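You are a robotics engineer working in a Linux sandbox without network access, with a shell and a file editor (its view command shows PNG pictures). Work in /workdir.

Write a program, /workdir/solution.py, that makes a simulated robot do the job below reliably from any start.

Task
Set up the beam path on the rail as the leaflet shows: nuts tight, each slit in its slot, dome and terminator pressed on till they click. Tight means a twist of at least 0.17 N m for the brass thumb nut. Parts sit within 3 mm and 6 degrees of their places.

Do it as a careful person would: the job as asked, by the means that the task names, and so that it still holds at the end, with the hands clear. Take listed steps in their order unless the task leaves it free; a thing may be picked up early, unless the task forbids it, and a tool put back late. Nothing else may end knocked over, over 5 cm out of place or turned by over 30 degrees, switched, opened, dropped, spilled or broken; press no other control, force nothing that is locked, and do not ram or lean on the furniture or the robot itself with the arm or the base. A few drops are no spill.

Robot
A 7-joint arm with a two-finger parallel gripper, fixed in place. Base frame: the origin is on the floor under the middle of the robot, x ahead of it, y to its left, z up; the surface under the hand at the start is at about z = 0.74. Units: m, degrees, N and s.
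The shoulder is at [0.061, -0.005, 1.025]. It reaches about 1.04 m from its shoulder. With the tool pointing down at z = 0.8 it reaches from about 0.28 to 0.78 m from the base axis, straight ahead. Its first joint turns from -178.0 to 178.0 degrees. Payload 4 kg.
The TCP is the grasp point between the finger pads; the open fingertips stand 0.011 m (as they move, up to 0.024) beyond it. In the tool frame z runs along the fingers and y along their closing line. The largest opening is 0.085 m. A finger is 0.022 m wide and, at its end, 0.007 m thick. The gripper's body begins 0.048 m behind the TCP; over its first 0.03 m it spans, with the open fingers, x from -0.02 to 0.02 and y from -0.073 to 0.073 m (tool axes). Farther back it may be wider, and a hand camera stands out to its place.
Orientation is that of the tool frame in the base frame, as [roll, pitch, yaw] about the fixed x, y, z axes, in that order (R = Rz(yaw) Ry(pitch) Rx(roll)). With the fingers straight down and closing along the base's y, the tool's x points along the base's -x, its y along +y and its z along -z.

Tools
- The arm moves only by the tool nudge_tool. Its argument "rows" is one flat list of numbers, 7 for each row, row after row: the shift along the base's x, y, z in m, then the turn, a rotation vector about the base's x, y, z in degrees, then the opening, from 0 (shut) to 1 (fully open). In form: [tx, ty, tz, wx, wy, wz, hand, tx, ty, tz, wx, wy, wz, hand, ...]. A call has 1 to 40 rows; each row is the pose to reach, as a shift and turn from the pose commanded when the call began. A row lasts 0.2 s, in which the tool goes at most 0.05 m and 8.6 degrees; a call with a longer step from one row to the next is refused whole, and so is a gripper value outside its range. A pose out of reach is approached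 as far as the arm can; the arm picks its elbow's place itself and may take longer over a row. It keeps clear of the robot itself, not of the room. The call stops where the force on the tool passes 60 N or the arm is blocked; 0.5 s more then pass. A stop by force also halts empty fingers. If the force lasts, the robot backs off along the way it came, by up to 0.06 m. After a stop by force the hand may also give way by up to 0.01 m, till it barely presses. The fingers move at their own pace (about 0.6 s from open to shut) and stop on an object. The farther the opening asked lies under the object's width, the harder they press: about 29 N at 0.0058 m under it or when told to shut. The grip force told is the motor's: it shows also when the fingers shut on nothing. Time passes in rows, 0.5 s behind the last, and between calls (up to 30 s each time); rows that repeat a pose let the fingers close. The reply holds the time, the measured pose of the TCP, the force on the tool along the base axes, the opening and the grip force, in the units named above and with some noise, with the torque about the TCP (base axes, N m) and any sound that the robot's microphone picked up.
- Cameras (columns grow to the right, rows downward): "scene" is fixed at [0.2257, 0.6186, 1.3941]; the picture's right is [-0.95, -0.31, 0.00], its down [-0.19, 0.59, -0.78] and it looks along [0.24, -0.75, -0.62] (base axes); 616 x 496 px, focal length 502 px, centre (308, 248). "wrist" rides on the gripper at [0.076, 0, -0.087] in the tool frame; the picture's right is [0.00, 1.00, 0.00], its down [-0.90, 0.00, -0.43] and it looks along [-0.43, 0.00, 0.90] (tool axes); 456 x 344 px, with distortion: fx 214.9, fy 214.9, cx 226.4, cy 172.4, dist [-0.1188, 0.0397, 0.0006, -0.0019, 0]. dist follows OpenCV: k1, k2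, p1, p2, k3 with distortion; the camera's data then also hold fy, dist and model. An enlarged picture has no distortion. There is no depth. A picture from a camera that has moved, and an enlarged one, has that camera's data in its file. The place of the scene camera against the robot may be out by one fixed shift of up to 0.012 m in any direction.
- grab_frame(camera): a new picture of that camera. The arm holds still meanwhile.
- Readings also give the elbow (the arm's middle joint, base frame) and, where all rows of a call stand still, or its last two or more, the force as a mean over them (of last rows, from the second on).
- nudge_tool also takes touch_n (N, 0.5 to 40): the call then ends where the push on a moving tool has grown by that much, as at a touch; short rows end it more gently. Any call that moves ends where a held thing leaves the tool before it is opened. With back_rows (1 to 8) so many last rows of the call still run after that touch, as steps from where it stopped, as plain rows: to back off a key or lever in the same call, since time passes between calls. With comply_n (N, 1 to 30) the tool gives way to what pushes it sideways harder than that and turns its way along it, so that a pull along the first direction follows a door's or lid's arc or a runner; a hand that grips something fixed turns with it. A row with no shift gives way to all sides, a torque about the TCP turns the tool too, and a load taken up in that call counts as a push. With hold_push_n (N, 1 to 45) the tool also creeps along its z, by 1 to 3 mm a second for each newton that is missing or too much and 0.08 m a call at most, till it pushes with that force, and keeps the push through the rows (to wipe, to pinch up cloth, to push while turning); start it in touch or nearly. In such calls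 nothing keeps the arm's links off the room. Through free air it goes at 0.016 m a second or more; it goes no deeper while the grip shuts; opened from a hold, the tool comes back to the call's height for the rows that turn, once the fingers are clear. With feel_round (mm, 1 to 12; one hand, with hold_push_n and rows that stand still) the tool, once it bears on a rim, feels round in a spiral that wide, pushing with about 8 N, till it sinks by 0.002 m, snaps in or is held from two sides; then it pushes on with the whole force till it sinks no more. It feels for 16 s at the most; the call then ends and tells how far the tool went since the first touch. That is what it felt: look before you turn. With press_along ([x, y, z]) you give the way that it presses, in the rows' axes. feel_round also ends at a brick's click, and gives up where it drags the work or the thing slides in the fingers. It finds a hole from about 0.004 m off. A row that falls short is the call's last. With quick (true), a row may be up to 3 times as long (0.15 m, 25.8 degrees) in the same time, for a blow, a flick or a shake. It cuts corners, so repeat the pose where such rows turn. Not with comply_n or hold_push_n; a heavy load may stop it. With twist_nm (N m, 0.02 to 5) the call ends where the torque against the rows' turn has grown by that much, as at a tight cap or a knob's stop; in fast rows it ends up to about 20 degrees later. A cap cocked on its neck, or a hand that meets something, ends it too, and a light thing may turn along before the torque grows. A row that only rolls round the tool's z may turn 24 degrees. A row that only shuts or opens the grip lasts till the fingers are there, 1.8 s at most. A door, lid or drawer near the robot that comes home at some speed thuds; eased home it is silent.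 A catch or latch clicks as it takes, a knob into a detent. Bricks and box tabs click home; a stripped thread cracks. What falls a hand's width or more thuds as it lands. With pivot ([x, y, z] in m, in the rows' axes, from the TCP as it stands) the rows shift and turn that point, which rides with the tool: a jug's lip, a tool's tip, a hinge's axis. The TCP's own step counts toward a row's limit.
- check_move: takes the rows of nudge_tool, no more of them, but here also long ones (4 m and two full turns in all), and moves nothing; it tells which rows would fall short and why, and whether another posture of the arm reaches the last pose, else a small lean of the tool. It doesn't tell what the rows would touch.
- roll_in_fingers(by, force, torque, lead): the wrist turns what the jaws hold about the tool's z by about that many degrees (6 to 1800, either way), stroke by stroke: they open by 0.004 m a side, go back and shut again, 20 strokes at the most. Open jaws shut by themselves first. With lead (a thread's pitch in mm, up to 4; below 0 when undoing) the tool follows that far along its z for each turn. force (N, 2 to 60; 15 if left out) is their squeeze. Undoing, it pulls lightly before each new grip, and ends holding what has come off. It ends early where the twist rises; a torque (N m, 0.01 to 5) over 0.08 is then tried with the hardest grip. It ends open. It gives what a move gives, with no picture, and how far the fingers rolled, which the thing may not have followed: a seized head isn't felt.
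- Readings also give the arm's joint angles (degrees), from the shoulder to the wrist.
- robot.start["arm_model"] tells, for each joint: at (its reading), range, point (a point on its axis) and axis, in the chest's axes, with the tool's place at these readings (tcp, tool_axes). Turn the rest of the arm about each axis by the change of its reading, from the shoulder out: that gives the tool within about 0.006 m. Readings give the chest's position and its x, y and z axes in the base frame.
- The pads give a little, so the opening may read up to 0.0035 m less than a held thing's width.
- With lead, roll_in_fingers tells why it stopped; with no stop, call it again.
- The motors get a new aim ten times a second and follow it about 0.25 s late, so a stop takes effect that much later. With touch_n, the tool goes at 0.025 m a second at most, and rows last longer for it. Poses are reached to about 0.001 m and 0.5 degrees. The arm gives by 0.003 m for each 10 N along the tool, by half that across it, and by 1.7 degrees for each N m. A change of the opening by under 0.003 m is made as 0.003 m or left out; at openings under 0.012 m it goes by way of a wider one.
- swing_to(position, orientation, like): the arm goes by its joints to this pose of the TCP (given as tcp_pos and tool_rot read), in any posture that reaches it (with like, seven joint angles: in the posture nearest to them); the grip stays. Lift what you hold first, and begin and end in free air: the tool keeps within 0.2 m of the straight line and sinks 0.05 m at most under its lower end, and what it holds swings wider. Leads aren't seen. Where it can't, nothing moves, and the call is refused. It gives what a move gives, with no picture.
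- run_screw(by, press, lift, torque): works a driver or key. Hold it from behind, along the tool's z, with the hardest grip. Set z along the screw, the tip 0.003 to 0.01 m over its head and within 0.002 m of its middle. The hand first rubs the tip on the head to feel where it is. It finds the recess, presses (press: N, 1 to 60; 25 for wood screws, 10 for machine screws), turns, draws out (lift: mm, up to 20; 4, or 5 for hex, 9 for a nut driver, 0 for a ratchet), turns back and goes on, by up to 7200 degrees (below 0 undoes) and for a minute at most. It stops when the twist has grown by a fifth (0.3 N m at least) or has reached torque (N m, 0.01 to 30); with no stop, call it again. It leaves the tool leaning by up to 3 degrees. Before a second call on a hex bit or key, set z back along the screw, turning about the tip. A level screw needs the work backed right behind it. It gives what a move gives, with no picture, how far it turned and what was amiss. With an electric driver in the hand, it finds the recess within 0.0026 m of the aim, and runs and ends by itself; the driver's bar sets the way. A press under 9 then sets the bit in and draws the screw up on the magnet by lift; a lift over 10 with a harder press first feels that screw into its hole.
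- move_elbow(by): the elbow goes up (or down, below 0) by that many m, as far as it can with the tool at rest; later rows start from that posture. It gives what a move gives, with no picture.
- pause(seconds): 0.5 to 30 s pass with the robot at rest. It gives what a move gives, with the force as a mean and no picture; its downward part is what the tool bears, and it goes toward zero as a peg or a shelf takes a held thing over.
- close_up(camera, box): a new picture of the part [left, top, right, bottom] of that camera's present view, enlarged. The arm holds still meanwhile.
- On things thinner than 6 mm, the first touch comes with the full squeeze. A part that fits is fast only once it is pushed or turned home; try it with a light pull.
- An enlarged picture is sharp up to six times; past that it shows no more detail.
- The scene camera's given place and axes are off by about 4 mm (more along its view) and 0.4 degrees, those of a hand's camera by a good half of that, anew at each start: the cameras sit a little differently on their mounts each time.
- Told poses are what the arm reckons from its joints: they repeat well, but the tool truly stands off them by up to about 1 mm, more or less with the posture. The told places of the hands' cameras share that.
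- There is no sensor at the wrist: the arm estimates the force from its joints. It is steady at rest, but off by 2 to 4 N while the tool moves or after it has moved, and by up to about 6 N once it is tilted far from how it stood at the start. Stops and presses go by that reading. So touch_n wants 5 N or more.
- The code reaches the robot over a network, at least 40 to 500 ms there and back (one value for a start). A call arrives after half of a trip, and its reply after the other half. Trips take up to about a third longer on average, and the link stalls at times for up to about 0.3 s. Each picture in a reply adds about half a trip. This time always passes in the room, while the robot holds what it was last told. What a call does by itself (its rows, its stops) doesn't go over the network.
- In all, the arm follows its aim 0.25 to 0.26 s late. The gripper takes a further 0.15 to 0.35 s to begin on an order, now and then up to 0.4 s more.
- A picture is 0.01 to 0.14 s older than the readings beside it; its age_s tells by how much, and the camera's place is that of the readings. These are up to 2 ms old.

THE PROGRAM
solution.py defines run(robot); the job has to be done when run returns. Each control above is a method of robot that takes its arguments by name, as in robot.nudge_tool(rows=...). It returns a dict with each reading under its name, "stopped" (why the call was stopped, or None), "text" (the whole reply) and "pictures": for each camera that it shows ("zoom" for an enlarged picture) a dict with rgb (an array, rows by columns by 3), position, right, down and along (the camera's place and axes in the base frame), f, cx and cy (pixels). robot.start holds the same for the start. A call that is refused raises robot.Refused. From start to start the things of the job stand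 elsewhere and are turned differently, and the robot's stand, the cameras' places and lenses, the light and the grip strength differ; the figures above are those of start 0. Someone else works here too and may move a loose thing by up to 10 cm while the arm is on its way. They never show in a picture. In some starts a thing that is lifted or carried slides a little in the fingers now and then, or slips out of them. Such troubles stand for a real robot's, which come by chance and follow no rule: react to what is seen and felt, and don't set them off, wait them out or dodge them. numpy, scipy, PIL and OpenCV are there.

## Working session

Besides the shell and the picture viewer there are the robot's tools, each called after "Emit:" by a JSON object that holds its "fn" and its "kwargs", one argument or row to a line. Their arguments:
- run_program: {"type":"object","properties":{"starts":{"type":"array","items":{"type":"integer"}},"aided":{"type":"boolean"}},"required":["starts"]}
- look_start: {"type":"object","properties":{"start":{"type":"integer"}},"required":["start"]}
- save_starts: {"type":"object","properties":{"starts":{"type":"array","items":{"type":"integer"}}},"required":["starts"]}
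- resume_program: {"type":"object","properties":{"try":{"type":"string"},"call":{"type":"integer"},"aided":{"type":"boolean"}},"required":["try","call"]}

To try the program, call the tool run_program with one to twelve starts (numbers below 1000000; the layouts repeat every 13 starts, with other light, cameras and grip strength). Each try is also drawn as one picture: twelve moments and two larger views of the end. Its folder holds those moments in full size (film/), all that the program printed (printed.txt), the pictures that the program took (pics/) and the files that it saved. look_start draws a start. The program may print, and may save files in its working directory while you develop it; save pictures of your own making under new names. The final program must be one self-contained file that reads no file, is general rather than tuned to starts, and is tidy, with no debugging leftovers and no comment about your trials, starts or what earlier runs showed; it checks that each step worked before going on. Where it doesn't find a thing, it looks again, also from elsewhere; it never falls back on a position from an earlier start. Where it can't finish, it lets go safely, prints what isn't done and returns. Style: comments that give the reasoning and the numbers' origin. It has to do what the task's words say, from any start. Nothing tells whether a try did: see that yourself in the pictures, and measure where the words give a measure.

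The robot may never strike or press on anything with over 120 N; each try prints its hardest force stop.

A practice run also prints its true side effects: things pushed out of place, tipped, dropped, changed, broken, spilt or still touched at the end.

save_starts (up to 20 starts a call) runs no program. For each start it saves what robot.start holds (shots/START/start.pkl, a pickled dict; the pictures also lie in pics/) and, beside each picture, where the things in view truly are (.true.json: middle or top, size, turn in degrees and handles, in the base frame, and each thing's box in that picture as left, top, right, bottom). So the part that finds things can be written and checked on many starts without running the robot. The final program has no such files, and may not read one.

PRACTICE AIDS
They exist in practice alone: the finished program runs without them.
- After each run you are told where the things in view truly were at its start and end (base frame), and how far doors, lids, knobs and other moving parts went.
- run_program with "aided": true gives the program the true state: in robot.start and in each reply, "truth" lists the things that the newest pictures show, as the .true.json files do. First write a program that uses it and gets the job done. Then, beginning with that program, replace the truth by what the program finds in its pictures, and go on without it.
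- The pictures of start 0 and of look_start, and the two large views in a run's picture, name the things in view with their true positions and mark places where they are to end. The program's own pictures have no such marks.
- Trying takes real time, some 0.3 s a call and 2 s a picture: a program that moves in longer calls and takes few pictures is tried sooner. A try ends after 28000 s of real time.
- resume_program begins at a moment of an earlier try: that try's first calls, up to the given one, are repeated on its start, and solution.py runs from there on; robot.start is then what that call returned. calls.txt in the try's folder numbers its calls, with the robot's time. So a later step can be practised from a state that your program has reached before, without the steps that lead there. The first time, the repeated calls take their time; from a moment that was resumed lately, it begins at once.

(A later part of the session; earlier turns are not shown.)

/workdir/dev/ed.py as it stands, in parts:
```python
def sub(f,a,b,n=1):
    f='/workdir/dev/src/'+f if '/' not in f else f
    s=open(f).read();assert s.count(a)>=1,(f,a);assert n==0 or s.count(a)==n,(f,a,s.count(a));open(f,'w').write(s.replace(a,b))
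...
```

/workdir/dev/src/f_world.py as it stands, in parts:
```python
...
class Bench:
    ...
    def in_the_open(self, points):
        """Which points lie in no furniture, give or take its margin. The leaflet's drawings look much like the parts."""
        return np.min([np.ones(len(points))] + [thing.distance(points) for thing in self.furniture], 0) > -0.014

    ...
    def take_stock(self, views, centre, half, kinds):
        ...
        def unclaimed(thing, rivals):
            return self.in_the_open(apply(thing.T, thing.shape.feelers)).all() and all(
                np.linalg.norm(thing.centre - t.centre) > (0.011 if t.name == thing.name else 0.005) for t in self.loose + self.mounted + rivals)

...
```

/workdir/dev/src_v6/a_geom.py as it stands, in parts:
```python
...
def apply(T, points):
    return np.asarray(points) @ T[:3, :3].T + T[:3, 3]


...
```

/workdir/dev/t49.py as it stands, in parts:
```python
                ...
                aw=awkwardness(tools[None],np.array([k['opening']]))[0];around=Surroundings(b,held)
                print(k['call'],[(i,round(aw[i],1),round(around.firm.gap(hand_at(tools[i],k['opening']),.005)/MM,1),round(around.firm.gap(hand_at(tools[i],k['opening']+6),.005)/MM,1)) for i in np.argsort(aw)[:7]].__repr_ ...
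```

```bash
cd /workdir; export OMP_NUM_THREADS=1 OPENBLAS_NUM_THREADS=1; cat dev/dry.py; python3 - <<'E'
exec(open('/workdir/dev/ed.py').read())
sub('f_world.py','''            return self.in_the_open(apply(thing.T, thing.shape.feelers)).all() and all(''','''            return all(self.in_the_open(apply(thing.T, thing.shape.feelers))) and all(''')
E
```

```text
# dry run of the planning on a perfect robot
__name__='x';exec(open('/workdir/dev/t33.py').read())
import types
snap=keep=save_state=lambda *a:None
OUT=[];log=lambda *a:OUT.append(' '.join(('%.3g'%x if isinstance(x,float) else str(x)) for x in a))
def layout(L):
    ns=[m for m in BENCH if m[:3]=='L%02d'%L];_,V,W,fx=load_bench(ns[-1]);s=stock(ns[-1])
    if not W:
        for k,c,yaw,tilt in truth(L):
            if k in LARGE: s.append(Thing(k,SHAPES[k],flat_pose(*c,yaw)@pose(-SHAPES[k].centre)));s[-1].likeness=.6
        fx[3].T=fx[1].T@flat_pose(.28,.28,0,0)
    return fx,s
class Fake:
    class Refused(Exception): pass
    def __init__(s,L): s.start=pickle.load(open(f'/workdir/shots/{L}/start.pkl','rb'))
def dry(L,verbose=False):
    job=Job(Fake(L));b=job.bench;arm=job.arm;fx,b.loose=layout(L);b.rail,b.tray,b.mat=fx[:3];b.furniture=fx[3:]
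    g=np.array([apply(b.tray.T,(x,y,0)) for x in np.arange(-.16,.3,.018) for y in np.arange(-.25,1,.018)]);d=np.min([t.distance(g+.004*UP) for t in b.room().things],0)
    q=b.tray.local(g);b.bare_table=np.c_[g,np.minimum.reduce([d,q[:,0]+.16,.3-q[:,0],q[:,1]+.25,1-q[:,1]])]
    S=dict(rows=0,route=0.,low=1.,legs=0)
    def follow(poses,openings=None,**o):
        arm.tool=arm.aim=poses[-1];arm.opening=max(arm.asked,arm.grip if arm.held else 0);arm.joints=posture(arm.tool)[0];S['rows']+=len(poses);return False
    arm.follow=follow;arm.start_afresh=lambda:(OUT.append('NORO afresh'),follow([lookout(np.clip(heading(arm.tool[:3,3]),-60,60))]));arm.tool=arm.aim=lookout(0);arm.joints=posture(arm.tool)[0];arm.raise_elbow=lambda:None;job.eyes.close=lambda *a:None;b.confirm=lambda *a:True;b.refit_rail=lambda *a:True;job.fit_held=lambda:1.
    b.inspect=lambda *a,**k:OUT.append('INSPECT');job.look_at_seat=lambda seat,w:job.nearest_pose(seat,arm.load.T)
    g0=job.grasp
    def grasp(thing,plan):
        def fingers(o): arm.asked=o;arm.opening=max(o,plan.width)
        arm.fingers=fingers;g0(thing,plan)
    job.grasp=grasp;job.press_held=lambda seat:True
    def screw(seat):
        nut=job.release();nut.T=job.nearest_pose(seat,nut.T);arm.fingers(32);arm.withdraw(.05*UP);return nut,True
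    job.screw_down=screw
    global route
    def timed(*a):
        t=time.time();r=route0(*a);S['route']=max(S['route'],time.time()-t)
        if r is None: OUT.append('NOROUTE margin %g'%a[-1])
        else:
            S['legs']=max(S['legs'],len(r))
            for x,y,_ in r:
                if np.linalg.norm((x-y)[:2,3])>.06:
                    S['low']=min(S['low'],*[apply(t.T,t.shape.corners)[:,2].min()-TABLE for T in(x,y) for t in [hand_at(T,a[2])]+([a[3].at(T@a[3].T)] if a[3] else [])])
        return r
    route=timed;t0=time.time();OUT.clear()
    try:
        for seat in job.seats: job.fill(seat)
    except Stuck as e: OUT.append('STUCK '+str(e))
    takes=[o.split() for o in OUT if o.startswith('take')]
    print(L,'%.0fs'%(time.time()-t0),S,'takes',len(takes),[f'{t[1]}:{t[3]}/{t[9]}' for t in takes if float(t[3])>5 or sum(u[1]==t[1] for u in takes)>{**LARGE,**SMALL}[t[1]]],[o for o in OUT if o[:4] in('TROU','STUC','NORO','INSP')][:6],flush=True)
    if verbose: print("\n".join(OUT))
    return job
route0=route
print0=print;print=lambda *a,**k:None if str(a[0]).startswith("Trying") else print0(*a,**k)
if sys.argv[0].endswith("dry.py"):
  for L in sys.argv[1].split(','): dry(int(L),len(sys.argv)>2)
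```

```bash
cd /workdir; export OMP_NUM_THREADS=1 OPENBLAS_NUM_THREADS=1; sed -i "s/S\['rows'\]+=len(poses);return False/S['rows']+=len(poses);hit='touch_n' in o and sys._getframe(2).f_code.co_name=='lowered';return hit/" dev/dry.py
(timeout 520 python3 dev/t32.py 0 > /tmp/t32_0.txt 2>&1) & timeout 570 python3 dev/dry.py 0,1,2,3,4,5,6,7,8,9,10,11,12 > /tmp/dry.txt 2>&1; wait; cut -c1-200 /tmp/t32_0.txt; cut -c1-250 /tmp/dry.txt | tail -30 | sed 's/np.float64//g'
```

```text
L00_005_start0 0+29s missing [] low [] []
L00_017_start39 11+19s missing [] low [] []
L01_016_start27 45+29s missing [] low [('detector', 0.45), ('terminator', 0.44)] []
L02_016_start28 11+19s missing [] low [] []
L03_006_start3 0+18s missing [] low [] []
L03_017_start42 59+18s missing [] low [] []
L04_016_start30 47+38s missing [] low [('silver', 0.45), ('powder', 0.38), ('terminator', 0.43)] ['BAD powder d4.0 dt2 like 0.38']
L05_006_start5 0+12s missing [] low [] []
L06_017_start45 37+15s missing [] low [('stage', 0.38), ('screen', 0.4)] []
L08_006_start8 0+13s missing [] low [] []
L10_006_start10 0+13s missing [] low [] []
L12_006_start12 0+16s missing [] low [] []
0 62s {'rows': 2404, 'route': 0.09990048408508301, 'low': (0.08499999999999996), 'legs': 3} takes 21 ['red:12.1/15', 'red:8.58/45'] []
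1 92s {'rows': 2722, 'route': 0.14581799507141113, 'low': (0.08484617612024992), 'legs': 4} takes 23 ['nut:2.29/2', 'nut:2.3/3', 'nut:2.73/14', 'nut:7.21/12', 'nut:2.29/0', 'orange:1.61/16', 'green:19.5/16', 'green:7.48/41', 'orange:9.93/1'
2 6s {'rows': 2326, 'route': 0.10715031623840332, 'low': (0.08499999999999996), 'legs': 3} takes 20 ['terminator:5.76/45'] []
3 39s {'rows': 2646, 'route': 0.10779976844787598, 'low': (0.08499999999999985), 'legs': 3} takes 23 ['nut:2.29/1', 'nut:2.34/2', 'nut:5.53/17', 'nut:2.29/0', 'nut:7.01/17', 'nut:2.29/0', 'white:14.1/6', 'white:10.6/41', 'terminator:5.75/44
4 60s {'rows': 2851, 'route': 0.11179566383361816, 'low': (0.08499999999999996), 'legs': 3} takes 24 ['nut:2.29/1', 'nut:6.03/54', 'nut:6.45/11', 'nut:2.29/0', 'nut:7.19/11', 'nut:2.29/0', 'orange:1.09/1', 'green:11.2/15', 'green:7.73/60', 
5 20s {'rows': 2476, 'route': 0.16806435585021973, 'low': (0.08499999999999996), 'legs': 3} takes 22 ['nut:2.29/2', 'nut:2.36/2', 'nut:2.63/10', 'nut:6/7', 'nut:2.3/0', 'terminator:15.8/33', 'terminator:7.32/30'] []
6 71s {'rows': 2825, 'route': 0.15824127197265625, 'low': (0.08386887584969727), 'legs': 3} takes 24 ['nut:2.29/1', 'nut:2.29/2', 'nut:2.35/1', 'nut:8.82/30', 'nut:4.72/45', 'dome:4.11/0', 'purple:19.8/15', 'purple:9.04/56', 'dome:2.06/0', 
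7 23s {'rows': 2551, 'route': 0.08217406272888184, 'low': (0.08499999999999996), 'legs': 3} takes 21 ['yellow:11.6/4', 'yellow:8.02/41', 'orange:8.41/60', 'terminator:7.82/46'] []
8 67s {'rows': 2777, 'route': 0.07285213470458984, 'low': (0.08499999999999996), 'legs': 3} takes 23 ['nut:5.32/53', 'orange:1.11/1', 'blue:5.21/29', 'green:18.4/35', 'green:7.43/41', 'orange:6.19/31', 'orange:1.26/0', 'terminator:11.9/1', 
9 23s {'rows': 2620, 'route': 0.10425877571105957, 'low': (0.08499999999999996), 'legs': 3} takes 23 ['nut:2.29/2', 'nut:2.68/14', 'nut:8.53/18', 'nut:4.84/45', 'nut:8.24/9', 'nut:4.84/45', 'blue:12.5/8', 'blue:1.57/0', 'dome:8.22/30', 'ter
10 38s {'rows': 2830, 'route': 0.6081299781799316, 'low': (0.08499999999999996), 'legs': 3} takes 23 ['nut:2.29/1', 'nut:2.89/1', 'nut:3.74/1', 'nut:8.28/13', 'nut:4.82/45', 'orange:1.09/1', 'green:11.7/5', 'green:8.32/41', 'orange:9.42/4',
11 5s {'rows': 2321, 'route': 0.07967853546142578, 'low': (0.08499999999999996), 'legs': 3} takes 20 ['terminator:9.36/32'] []
```

```bash
cd /workdir && ls && ls dev dev/src && wc -l dev/src/* && cat dev/drops.py dev/quick.py dev/full.py dev/build.py && ls runs 2>/dev/null | tail -30
```

```text
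dev
lib.py
pics
runs
shots
solution.py
start0
dev:
bench
build.py
colours.pkl
dev.py
dims2.pkl
drop
drops.py
dry.py
ed.py
found0.pkl
found1.pkl
found10.pkl
found11.pkl
found12.pkl
found2.pkl
found3.pkl
found4.pkl
found5.pkl
found6.pkl
found7.pkl
found8.pkl
found9.pkl
full.py
j1.py
lay.py
mini.py
mkbench.py
mkdrop.py
mont.py
off.py
pm.py
prof1.py
quick.py
src
src_v0
src_v1
src_v2
src_v3
src_v4
src_v5
src_v6
sumlog.py
t1.pkl
t1.py
t10.py
t11.py
t12.py
t13.py
t14.py
t1b.pkl
t1b.py
t1c.pkl
t1c.py
t2.pkl
t2.py
t20.py
t21.py
t22.py
t23.py
t24.py
t25.py
t26.py
t27.py
t3.py
t30.py
t31.py
t32.py
t33.py
t34.py
t35.py
t36.py
t37.py
t38.py
t39.py
t4.pkl
t4.py
t40.py
t41.py
t42.py
t43.py
t44.py
t45.py
t46.py
t47.py
t48.py
t49.py
t4b.pkl
t5.py
t50.py
t51.py
t52.py
t53.py
t54.py
t55.py
t56.py
t57.py
t58.py
t59.py
t6.py
t60.py
t61.py
t62.py
t7.py
t8.py
t9.py
x1.py
x2.py
x_close.py
x_collect.py
x_survey.py
x_sweep.py

dev/src:
a_geom.py
b_models.py
c_view.py
d_find.py
e_arm.py
f_world.py
g_plan.py
h_job.py
   331 dev/src/a_geom.py
   141 dev/src/b_models.py
   359 dev/src/c_view.py
   388 dev/src/d_find.py
   315 dev/src/e_arm.py
   337 dev/src/f_world.py
   196 dev/src/g_plan.py
   470 dev/src/h_job.py
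  2537 total
import random as _random
_DROP = dict(rng=None, done=set(), seat=None, p=0.5)
_move0, _fill0 = Arm.move, Job.fill
def _move(self, *legs):
    rng = _DROP['rng'] = _DROP['rng'] or _random.Random(float(self.robot.start['pictures']['wrist']['f']))
    poses = [T for p in legs for T in p + p[-1:]][:-1]
    if self.held and len(poses) > 12 and _DROP['seat'] not in _DROP['done']:
        _DROP['done'].add(_DROP['seat'])
        if rng.random() < _DROP['p']:
            k = rng.randrange(3, len(poses) - 3)
            log('INJECT', self.held.name, (poses[k] @ self.held.T)[:3, 3])
            self.follow(poses[:k + 3], [0] * (k - 1) + [self.grip + 15] * 4)
            self.fingers(0)
            raise Trouble('inject: still held')
    _move0(self, *legs)
def _fill(self, seat):
    _DROP['seat'] = self.seats.index(seat)
    try: _fill0(self, seat)
    except Stuck as e:
        log('STUCK', e); print('STUCK', e)
        if seat.kind in STATIONS: raise
def _do(self):
    self.bench.survey()
    for seat in self.seats: self.fill(seat)
Arm.move, Job.fill, Job.do = _move, _fill, _do
print0 = print
def print(*a, **k):
    if not str(a[0]).startswith(('Trying', 'Not done')) or k: print0(*a, **k)
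def _quick_screw(self, seat):
    arm = self.arm; start = arm.aim; nut = self.release()
    arm.follow([start @ flat_pose(0, 0, 0, 7)]); arm.fingers(32); arm.withdraw(0.05 * UP)
    seat.T = pose((0, STUD_Y * MM, (FOOT + 6.3) * MM))
    return nut, True
Job.screw_down = _quick_screw
_run = run
def run(robot):
    import resource
    try: _run(Recorder(robot))
    except Exception:
        import traceback; log('CRASH', traceback.format_exc()); raise
    log('END', resource.getrusage(resource.RUSAGE_SELF).ru_maxrss // 1024, 'MB', round(_time.process_time()), 's cpu')
# usage: build.py final | build.py dev [extra.py ...]   -> /workdir/solution.py
import sys,glob,re
src=[open(f).read().strip('\n') for f in sorted(glob.glob('/workdir/dev/src/*.py'))]
s='\n\n\n'.join(src)+'\n'
if sys.argv[1]=='final':
    s=''.join(l for l in s.splitlines(True) if not l.rstrip().endswith('# dev'))
else:
    s+='\n\n'+open('/workdir/dev/dev.py').read()+''.join('\n'+open(f).read() for f in sys.argv[2:])
compile(s,'solution.py','exec');open('/workdir/solution.py','w').write(s);print(len(s.splitlines()),'lines')
012_start0
013_start0
014_start0
015_start0
016_start27
016_start28
016_start29
016_start30
017_start39
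017_start40
017_start41
017_start42
017_start43
017_start44
017_start45
018_start52
018_start54
018_start59
019_start52
019_start54
019_start59
020_start53
020_start55
020_start56
020_start57
021_start3
022_start10
022_start6
022_start8
022_start9
```

```bash
cd /workdir && cat dev/src/h_job.py
```

```text
# ------------------------------------------------------------------ the job

CLICKING = ("dome", "terminator")
# A nut seats after 6.1 turns of 1 mm, and the pads then slip on it at about 0.3 N m. The torque that it is
# tested with lies over the 0.17 N m asked for, and under what a weak grip can still pass on.
NUT_WIDTH, NUT_PITCH, NUT_DEGREES, NUT_TORQUE = 24.8, 1.0, 2250, 0.2


class Seat:
    """Where a part belongs: a place (mm) on its host, how far above that it first can touch, and how far
    short of it the part may be let go."""

    def __init__(self, kind, host, place, entry, shorts=(0,)):
        self.kind, self.host, self.T = kind, host, pose(np.multiply(place, MM))
        self.entry, self.shorts = entry * MM, shorts
        self.part, self.fast = None, False      # fast: screwed tight, or clicked home

    def __str__(self):
        return f"the {self.kind} part on the {self.host}"


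def seats():
    """The leaflet's steps 2 to 7, in its order."""
    slots = [("silver", x) for x in SLOTS] + [("teal", -x) for x in SLOTS[::-1]]
    colours = "orange", "red", "yellow", "blue", "green", "white", "purple", "orange"
    return ([Seat(kind, "rail", (x, 0, 0), 16.6) for kind, x in STATIONS.items()]
            + [Seat("nut", kind, (0, STUD_Y, FOOT), 8.6) for kind in STATIONS]
            + [Seat(colour, host, (x, 0, 20.4), 27.6, (0, 3, 6, 10, 14)) for colour, (host, x) in zip(colours, slots)]
            + [Seat("powder", "stage", (0, 0, 24.6), 4.4, (0, 1.5)), Seat("dome", "rail", (LAMP_X, 0, 70.5), 15.5),
               Seat("screen", "stage", (0, SOCKET_Y, 10), 17), Seat("terminator", "detector", (0, 0, 64.5), 5.5)])


class Job:
    def __init__(self, robot):
        self.arm = Arm(robot)
        self.bench, self.seats = Bench(self.arm), seats()
        self.eyes, self.rail_lost = self.bench.eyes, False

    # -- seats

    def host(self, seat):
        """The mounted carrier that a seat lies in, if any. The studs belong to the rail."""
        return next((t for t in self.bench.mounted if t.name == seat.host and seat.kind != "nut"), None)

    def seat_pose(self, seat):
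        host = self.host(seat)
        return (host.T if host else self.bench.rail.T @ pose((STATIONS.get(seat.host, 0) * MM, 0, 0))) @ seat.T

    def nearest_pose(self, seat, T):
        """Of the poses in which a part may sit in a seat, the one nearest to T."""
        goal = self.seat_pose(seat)
        if SHAPES[seat.kind].round:
            return pose(goal[:3, 3], rotation_between(T[:3, 2], goal[:3, 2]) @ T[:3, :3])
        return min(goal @ symmetries(seat.kind), key=lambda other: apart(other, T)[1])

    def sits(self, seat, part, raised=0.0):
        """Whether a part is in its seat, or up to so far above it, within what the task allows."""
        goal = self.nearest_pose(seat, part.T)
        x, y, z = apply(part.T, part.shape.centre) - apply(goal, part.shape.centre)
        log("    sits?", seat.kind, mm([x, y, z]), apart(goal, part.T)[1]) if math.hypot(x, y) < 0.01 else None  # dev
        return part.name == seat.kind and math.hypot(x, y) < 2.6 * MM and abs(z) < 2.6 * MM + raised and apart(goal, part.T)[1] < 6

    def resting_in(self, seat):
        """The loose part that lies in a seat, or on it waiting to be fastened."""
        raised = seat.entry if seat.kind == "nut" else 2 * MM if seat.kind in CLICKING else 0
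        return next((t for t in self.bench.loose if t.name == seat.kind and self.sits(seat, t, raised)), None)

    # -- choosing

    def plan_for(self, seat, part, around):
        """How to take a part so that it can go into a seat at once, or None. A nut is turned by the wrist's own axis."""
        return plan_taking(part, self.seat_pose(seat) @ symmetries(seat.kind), around, seat.shorts, straight=seat.kind == "nut")

    def parking(self, thing):
        """Poses in which a part can be set down on bare bench, and the cost of taking it on from each to its seat."""
        seat = min((s for s in self.seats if s.kind == thing.name), key=lambda s: s.part is not None)
        around, copies, goals, costs = Surroundings(self.bench, thing), symmetries(thing.name), [], []
        for spot in itertools.islice(self.bench.free_spots(thing.centre), 2):
            for part, risk in parked(thing, spot):
                onward = risk < TOPPLES and self.plan_for(seat, part, around)
                goals += list(part.T @ copies)
                costs += [risk + (onward.cost if onward else TOPPLES)] * len(copies)
        return {"goals": np.array(goals), "shorts": (0, 1.5), "goal_costs": np.array(costs)}

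    def choose(self, seat):
        """What to take next for a seat and how, and whether it can go there at once. What has fallen on the rail comes first."""
        bench = self.bench
        for thing in bench.loose:
            level_roll(thing)
        waiting = [self.resting_in(other) for other in self.seats]
        strays, own = [t for t in bench.loose if bench.on_rail(t) and t not in waiting], [t for t in bench.loose if t.name == seat.kind]
        choice = (strays and self.choose_among(seat, strays)) or (own != strays and self.choose_among(seat, own))
        if not choice:
            bench.phantoms += bench.reconsider(own[0], SURE)
            raise Trouble(f"there is no way to take the {seat.kind} part")
        return choice

    def choose_among(self, seat, parts):
        """One of some parts that can go straight to a seat; else one to be set down for a better grasp, or a neighbour in the way."""
        bench = self.bench
        free = [t for t in parts if not lying_on(t, bench.loose)]
        plans = [(t, self.plan_for(seat, t, Surroundings(bench, t))) for t in free if t.name == seat.kind]
        plans = [(thing, plan, True) for thing, plan in plans if plan]
        if plans:
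            return min(plans, key=lambda choice: choice[1].cost + 3 * (choice[0].likeness < SURE))
        gaps = {t: min(t.distance(apply(part.T, part.shape.probes)).min() for part in parts) for t in bench.loose if t not in parts}
        neighbours = sorted((t for t in gaps if gaps[t] < 0.025), key=lambda t: (bool(lying_on(t, bench.loose)), gaps[t]))
        parking = functools.cache(self.parking)
        # In a corner the hand may have to come in skewed or to graze its sides, and in a heap to nudge a neighbour aside.
        for least, least_firm, skew in ((1, 0.6, 0), (1, 0.6, 12), (-1.5, 0.6, 0), (-4, 0.6, 0), (-4, 0.6, 12), (-4, 0.6, 22),
                                        (-4, -0.8, 0), (-4, -0.8, 12), (-4, -0.8, 32)):
            for thing in free + neighbours + [t for t in parts if t not in free]:
                around = Surroundings(bench, thing, least, least_firm)
                plans = [plan_taking(thing, around=around, skew=s, **parking(thing)) for s in {skew, -skew}]
                if any(plans):
                    return thing, min(filter(None, plans), key=lambda plan: plan.cost), False
        return None

    # -- taking

    def grasp(self, thing, plan):
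        """Look at a part once more from just above, and close the fingers on it."""
        arm, bench, before = self.arm, self.bench, thing.T
        log("take", thing.name, "cost", plan.cost, "lean in part", round(angle_between(plan.grasp[:3, 2], -UP)), "lean", round(angle_between((thing.T @ plan.grasp)[:3, 2], -UP)), "tip", mm(backed(plan.grasp, -fingertip(plan.width) * MM)[:3, 3]), plan.width, plan.opening)  # dev
        bench.failed_grasps.append(thing.T @ plan.grasp)        # till it has proved itself
        arm.travel(backed(thing.T @ plan.grasp, 0.055), bench.room(), plan.opening)
        if not bench.confirm(thing, [self.eyes.close(thing.centre, 3.2 * thing.shape.radius + 0.02)]):
            bench.forget(thing)
            raise Trouble(f"the {thing.name} part is not as it was")
        if np.linalg.norm(thing.centre - thing.at(before).centre) > 3 * MM or apart(before, thing.T)[1] > 7:
            bench.inspect(thing)
            raise Trouble(f"the {thing.name} part has shifted")
        grasp = thing.T @ plan.grasp
        bench.forget(thing)
        arm.line(backed(grasp, 0.045))
        touched = arm.feel(grasp, step=2 * MM)
        log("  at grasp: touched", touched, mm(arm.tool[:3, 3] - grasp[:3, 3]), apart(arm.tool, grasp)[1], "joints", arm.joints, "force", arm.force)  # dev
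        if touched and apart(arm.tool, grasp)[0] > 2 * MM:
            self.back_out(plan.opening, f"the fingers met something on their way to the {thing.name} part")
        held = thing.at(plan.skew @ inverse(arm.tool) @ thing.T)
        arm.fingers(0)
        log("  width", arm.opening, "of", plan.width, "force", arm.force)  # dev
        if not plan.width - 2.5 < arm.opening < plan.width + 1.5:
            bench.phantoms.append(thing)
            self.back_out(max(plan.opening, arm.opening + 6), f"the fingers did not close properly on the {thing.name} part")
        arm.held, arm.grip = held, arm.opening
        held.likeness = self.fit_held()
        bench.failed_grasps.pop()

    def back_out(self, opening, why):
        self.arm.held = None
        self.arm.fingers(opening)
        self.arm.withdraw(-0.055 * self.arm.aim[:3, 2])
        raise Trouble(why)

    def take(self, thing, plan):
        self.grasp(thing, plan)
        grasp = self.arm.aim
        if self.arm.feel(shifted(grasp, 0.022 * UP), 15, 3 * MM):       # the heaviest part weighs under 5 N
            self.bench.failed_grasps.append(grasp)
            self.bench.phantoms.append(thing)
            self.arm.feel(grasp)
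            self.back_out(plan.opening, f"the {thing.name} part is caught")

    def fit_held(self):
        """Measure how the part lies in the fingers; gives the share of its edges that bear this out. The pads square
        it up, but it can slide and swing between them, which shows in the edges that lie level in the picture."""
        arm, stayed, slid = self.arm, self.arm.load, self.arm.load
        view = self.eyes.close(stayed.centre, 2.2 * stayed.shape.radius + 0.02)
        pads, others = backed(arm.tool, -0.016), neighbours_of(stayed, self.bench.things())
        fit([Tether(stayed, (1, 0.8, 1), (1, 1.5, 1.5), pads)], [view], (1.0, 0.6, 0.4), others, most=300)
        refit(Tether(slid, (2, 0.7, 2), (0.8, 5, 1.2), pads), [view], others, 300)
        supports = {load: edge_support(load, [view], others, 0.4 * MM, view.T[:3, 1])[0] for load in (stayed, slid)}
        load = slid if supports[slid] > supports[stayed] + 0.07 else stayed        # one picture leaves some play along its rays
        log("  held", load.name, "support %.2f %.2f" % tuple(supports.values()), "SLID" * (load is slid), "change in tool", mm((load.centre - arm.load.centre) @ arm.tool[:3, :3]), Rotation.from_matrix(arm.tool[:3, :3].T @ load.T[:3, :3] @ arm.held.T[:3, :3].T).as_rotvec(degrees=True).round(1))  # dev
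        snap("held %s %.2f" % (load.name, supports[load]), view, [load], others); keep("held", view, arm.tool, arm.held, load, others, arm.opening)  # dev
        arm.held.T = inverse(arm.tool) @ load.T
        return supports[load]

    # -- putting

    def over(self, goal, rise):
        """The tool pose that holds the part so far above a goal."""
        return shifted(goal @ inverse(self.arm.held.T), rise * UP)

    def release(self):
        """From here on the held part counts as lying where it is."""
        part, self.arm.held = self.arm.load, None
        part.likeness = SURE
        self.bench.loose.append(part)
        return part

    def let_go(self, opening):
        part = self.release()
        self.arm.fingers(opening)
        self.arm.withdraw(0.05 * UP)
        return part

    def park(self):
        """Set the held part down on bare bench."""
        arm, bench = self.arm, self.bench
        plan = plan_putting(arm.held, arm.grip, around=Surroundings(bench, arm.load), **self.parking(arm.load))
        if plan is None:                    # as it is held it rests in no known way, so it may topple
            lowest = min(apply(body.T, body.shape.corners)[:, 2].min() for body in (arm.load, arm.hand))
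            plan = Putting(shifted(arm.load.T, next(bench.free_spots(arm.load.centre)) - np.r_[arm.load.centre[:2], lowest]), arm.grip + 10, 0)
        arm.travel(self.over(plan.goal, 0.025), bench.room())
        arm.feel(self.over(plan.goal, plan.short or -2.5 * MM), 6, 1.2 * MM)
        log("  parked at", mm(arm.load.T[:3, 3] - plan.goal[:3, 3]), arm.force)  # dev
        part = self.let_go(plan.opening)
        part.T = plan.goal
        if not bench.confirm(part, [self.eyes.close(part.centre, 3.2 * part.shape.radius + 0.02)]):
            bench.inspect(part)

    def look_at_seat(self, seat, width):
        """Measure the held part and its seat afresh; gives the pose that the part is to take."""
        arm, bench, host = self.arm, self.bench, self.host(seat)
        if self.fit_held() < 0.55 * arm.held.likeness:
            raise Trouble(f"the {seat.kind} part has slid too far in the fingers")
        view = self.eyes.close((arm.load.T + shifted(self.seat_pose(seat), seat.entry * UP))[:3, 3] / 2, width)
        if not bench.refit_rail([view], [arm.load]):
            self.rail_lost = True
            raise Trouble("the rail is not where it was")
        if host:                            # a carrier has a millimetre of play on its stud and pin
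            fit([Tether(host, (0.4, 0.4, 0.1), (0.1, 0.1, 0.4))], [view], (0.7, 0.45), bench.things() + [arm.load])
        snap("over", view, [arm.load, bench.rail] + bench.mounted)  # dev
        return self.nearest_pose(seat, arm.load.T)

    def insert(self, seat):
        """Bring the held part over its seat, line it up by pictures, and lower it till it is in.
        Gives the opening to leave it with."""
        arm, bench = self.arm, self.bench

        def lowered():
            """A touch well over the seat is a touch on its rim. A nut only goes on the stud's tip."""
            touched = arm.feel(self.over(goal, plan.short or -0.007), 8, 1.2 * MM)
            if not touched and not plan.short:
                self.rail_lost = True
                raise Trouble(f"nothing was felt where the {seat.kind} part should have come to rest")
            log("  touched", touched, "off seat", mm((arm.load.T - goal)[:3, 3] @ bench.rail.T[:3, :3]), "force", arm.force, arm.heard)  # dev
            return not touched or (arm.load.T - goal)[2, 3] < (0.0105 if seat.kind == "nut" else plan.short + 0.004)

        # The hand is drawn half a millimetre too large, and that room is kept for now.
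        around = Surroundings(bench, arm.load, 0, -0.4)
        plan = plan_putting(arm.held, arm.grip, self.seat_pose(seat) @ symmetries(seat.kind), around, seat.shorts)
        if plan is None:
            raise Trouble(f"the {seat.kind} part can't be put in as it is held")
        # The first look is from above the tube's lamp, the highest thing on the rail, in case the rail was moved.
        high = self.over(plan.goal, max(bench.rail.T[2, 3] + 0.1 - plan.goal[2, 3], seat.entry + 0.02))
        arm.travel(high if np.isfinite(strain(high, 165)) else self.over(plan.goal, 0.055), bench.room())
        goal = self.look_at_seat(seat, 0.22)
        for _ in range(2):
            arm.line(self.over(goal, seat.entry + 0.008))
            goal = self.look_at_seat(seat, 2.4 * arm.held.shape.radius + 0.06)
            arm.line(self.over(goal, seat.entry + 0.003))
            log("  lined up", mm((arm.load.T - goal)[:3, 3] @ bench.rail.T[:3, :3]), "joints", arm.joints, "force", arm.force)  # dev
            if lowered():
                return plan.opening
            arm.feel_round()
            log("  felt round", arm.text.split("]]")[-1].replace("\n", " ; "))  # dev
            if lowered():
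                return plan.opening
            arm.withdraw((self.over(goal, seat.entry + 0.008) - arm.tool)[2, 3] * UP)
        raise Trouble(f"the {seat.kind} part does not go in")

    # -- fastening

    def screw_down(self, seat):
        """Run the held nut down its stud in strokes, tighten it and leave it. Tells whether it got tight."""
        arm, start = self.arm, self.arm.aim
        seated, room = self.over(self.nearest_pose(seat, arm.load.T), 0), self.bench.room()
        height, opening = max((start - seated)[2, 3], 0), NUT_WIDTH + 7

        def reach(way):
            """How far the hand may roll: next to the detector its knuckles leave some 55 degrees in all."""
            for angle in range(5, 80, 5):
                tool = seated @ flat_pose(0, 0, 0, way * angle)
                if min(room.gap(hand_at(tool, w), MM) for w in (NUT_WIDTH, opening)) < MM or np.isinf(strain(tool, 160)):
                    return way * (angle - 5)
            return way * 75

        def rolled(first, last):
            """Rows of at most 24 degrees from one angle to another, both included, as deep as the nut has got."""
            tool = shifted(start, -min(turned / 360 * NUT_PITCH * MM, height) * UP)
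            return [tool @ flat_pose(0, 0, 0, a) for a in np.linspace(first, last, math.ceil(abs(last - first) / 23.5) + 1)]

        def strokes(first, count):
            """Turn the nut on, open, go back and shut again."""
            forth, back = rolled(first, high), rolled(high, low)
            arm.follow((forth + back[:1] + back + back[-1:]) * count, ([0] * (len(forth) + 1) + [opening] * len(back) + [0]) * count)
            log("  turned", turned, "width", arm.opening, "force", arm.force, arm.stopped)  # dev
            if arm.stopped or abs(arm.opening - NUT_WIDTH) > 2:
                self.bench.forget(nut)
                self.back_out(opening, "the nut did not take the thread")
            return count * max(high - first - 2, 0)         # the pads lose 2 degrees in taking up the load

        low, high = reach(-1), reach(1)
        log("  sector", low, high, "height", mm(height))  # dev
        if high - low < 20:
            raise Trouble("there is no room to turn the nut")
        nut, turned, tight = self.release(), 0, False
        to_go = min(NUT_DEGREES, height / (NUT_PITCH * MM) * 360)
        turned += strokes(0, 1)
        while not tight and turned < to_go + 900:
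            turned += strokes(low, int(np.clip(math.ceil((to_go - turned) / (high - low)), 1, 2 if high - low > 70 else 4)))
            if turned >= to_go:
                # The twist reading wanders as the wrist turns, so only a stop that comes at once counts.
                reply = arm.call("roll_in_fingers", by=20, lead=NUT_PITCH, torque=NUT_TORQUE)
                log("  roll", turned, arm.text.split("]]")[-1].replace("\n", " ; "), heading((inverse(start) @ arm.tool)[:3, 0]))  # dev
                arm.aim, arm.asked = arm.tool, arm.opening
                tight = "torque" in (arm.stopped or "") and reply.get("fingers rolled", 0) < 9
                if not tight:
                    arm.move(leg(arm.aim, rolled(low, low)[0], 0.01, 8, eased=False))
                    arm.fingers(0)
        arm.withdraw(0.05 * UP)
        return nut, tight

    def press_held(self, seat):
        """Press the held part on till it clicks, with no more than the pads can pass on (some 28 N)."""
        for newtons in (16, 24):
            if "snap" not in self.arm.heard:
                self.arm.feel(shifted(self.arm.aim, -0.02 * UP), newtons, 1 * MM)
                log("  pressed", newtons, self.arm.heard, mm((self.arm.load.T - self.seat_pose(seat))[:3, 3]))  # dev
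        return "snap" in self.arm.heard

    def press_on_top(self, part):
        """Press a part home with the shut fingertips, as hard as the stiffest push fits need (45 N)."""
        arm, room = self.arm, self.bench.room(part)
        top = part.centre + (part.shape.high - part.shape.centre)[2] * UP
        tools = np.array([pose(top + fingertip(0) * MM * UP, leaning((0, 0, 0), yaw)) for yaw in range(0, 360, 15)])
        best = cheapest(lambda tool: (0 if room.gap(hand_at(tool, 0), 0.005) >= 0.005 else np.inf, None), tools, strain(tools))
        if best is None:
            raise Trouble(f"the top of the {part.name} part is out of reach")
        arm.travel(backed(tools[best[1]], 0.03), self.bench.room(), 0)
        if not arm.feel(backed(tools[best[1]], -0.008), 6):
            arm.withdraw(0.05 * UP)
            self.bench.forget(part)
            raise Trouble(f"the {part.name} part was not felt")
        for newtons in (30, 45):
            if "snap" not in arm.heard:
                arm.follow([arm.aim] * 12, hold_push_n=newtons)
                log("  pressed on top", newtons, arm.force, arm.heard, arm.stopped)  # dev
        arm.withdraw(0.06 * UP)

    # -- the steps

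    def check(self, seat, part):
        """Look whether a part that was let go sits in its seat; if one picture leaves a doubt, from all sides."""
        bench = self.bench
        part.T = self.nearest_pose(seat, part.T)
        view = self.eyes.close(part.centre, 2.4 * part.shape.radius + 0.06)
        bench.refit_rail([view])
        part.T = goal = self.nearest_pose(seat, part.T)
        if not (bench.confirm(part, [view], (0.7, 0.7, 1.5)) and self.sits(seat, part, -0.6 * MM)):
            part.T = goal
            bench.inspect(part, anew=False)

    def adopt(self, seat):
        """Count the part that sits in a seat as mounted, if it is as fast as it has to be."""
        part = self.resting_in(seat)
        if part and self.sits(seat, part) and (seat.fast or seat.kind not in ("nut",) + CLICKING):
            self.bench.loose.remove(part)
            self.bench.mounted.append(part)
            seat.part = part

    def work_on(self, seat):
        """One go at a seat: it gets the part in, or fastens it, or moves something aside, or finds the part."""
        arm, bench = self.arm, self.bench
        if arm.held:
            self.park()
        if self.rail_lost:
            bench.find_rail()
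            self.rail_lost = False
        if all(t.name != seat.kind for t in bench.loose) and not bench.hunt(seat.kind):
            raise Stuck(f"the {seat.kind} part is nowhere to be seen")
        bench.catch_up()
        self.adopt(seat)
        if seat.part or all(t.name != seat.kind for t in bench.loose):
            return
        part, arm.heard = self.resting_in(seat), ""
        if part is None:
            thing, plan, direct = self.choose(seat)
            self.take(thing, plan)
            if not direct:
                return self.park()
            opening, seat.fast = self.insert(seat), False
            if seat.kind in CLICKING:
                seat.fast = self.press_held(seat)
            if seat.kind != "nut":
                part = self.let_go(opening)
        elif seat.kind == "nut":
            plan = self.plan_for(seat, part, Surroundings(bench, part))
            if plan is None:
                raise Trouble("the nut on its stud can't be reached")
            self.grasp(part, plan)
        else:
            self.press_on_top(part)
            seat.fast = True
        if seat.kind == "nut":
            part, seat.fast = self.screw_down(seat)
        self.check(seat, part)

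    def fill(self, seat):
        for _ in range(20):
            self.adopt(seat)
            if seat.part:
                return
            save_state(self, seat.kind) if not self.arm.held else None  # dev
            try:
                self.work_on(seat)
            except Trouble as trouble:
                print(f"Trying again: {trouble}.")
                log("TROUBLE", trouble)  # dev
                if isinstance(trouble, Slipped):
                    self.bench.forget(trouble.load)
        self.adopt(seat)
        if seat.part is None:
            raise Stuck(f"{seat} could not be mounted")

    def review(self):
        """Look the whole rail over. What later work has put out of its seat counts as loose again."""
        bench = self.bench
        views = bench.scan(bench.rail.centre, 0.2, [apply(bench.rail.T, (x, -0.015, 0.04)) for x in (-0.14, -0.03, 0.08, 0.17)])
        bench.refit_rail(views)
        for seat in self.seats[len(STATIONS):]:         # the carriers are held by their nuts
            part = seat.part
            if not (bench.confirm(part, closest_views(views, part.centre, part.shape.radius)) and self.sits(seat, part)):
                log("REVIEW doubts", seat)  # dev
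                bench.mounted.remove(part)
                bench.loose.append(part)
                seat.part = None
                bench.inspect(part, anew=False)
                self.adopt(seat)

    def do(self):
        for tries_left in (2, 1, 0):
            try:
                self.bench.survey()
                break
            except Trouble as trouble:
                if not tries_left:
                    raise Stuck(trouble) from None
        for _ in range(3):
            for seat in self.seats:
                self.fill(seat)
            self.review()
            if all(seat.part for seat in self.seats):
                return

    def stand_clear(self):
        """Put down whatever is held, and lift the open hand away."""
        arm = self.arm
        if arm.held:
            self.park()
        arm.withdraw(max(TABLE + 0.22 - arm.tool[2, 3], 0.01) * UP)
        arm.fingers(WIDE_OPEN)


def run(robot):
    job = Job(robot)
    for stage in (job.do, job.stand_clear):
        try:
            stage()
        except (Trouble, Stuck) as reason:
            print(f"Stopped: {reason}.")
    for seat in job.seats:
        if seat.part is None:
            print(f"Not done: {seat}.")
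    if all(seat.part for seat in job.seats):
        print("The beam path is set up.")
```

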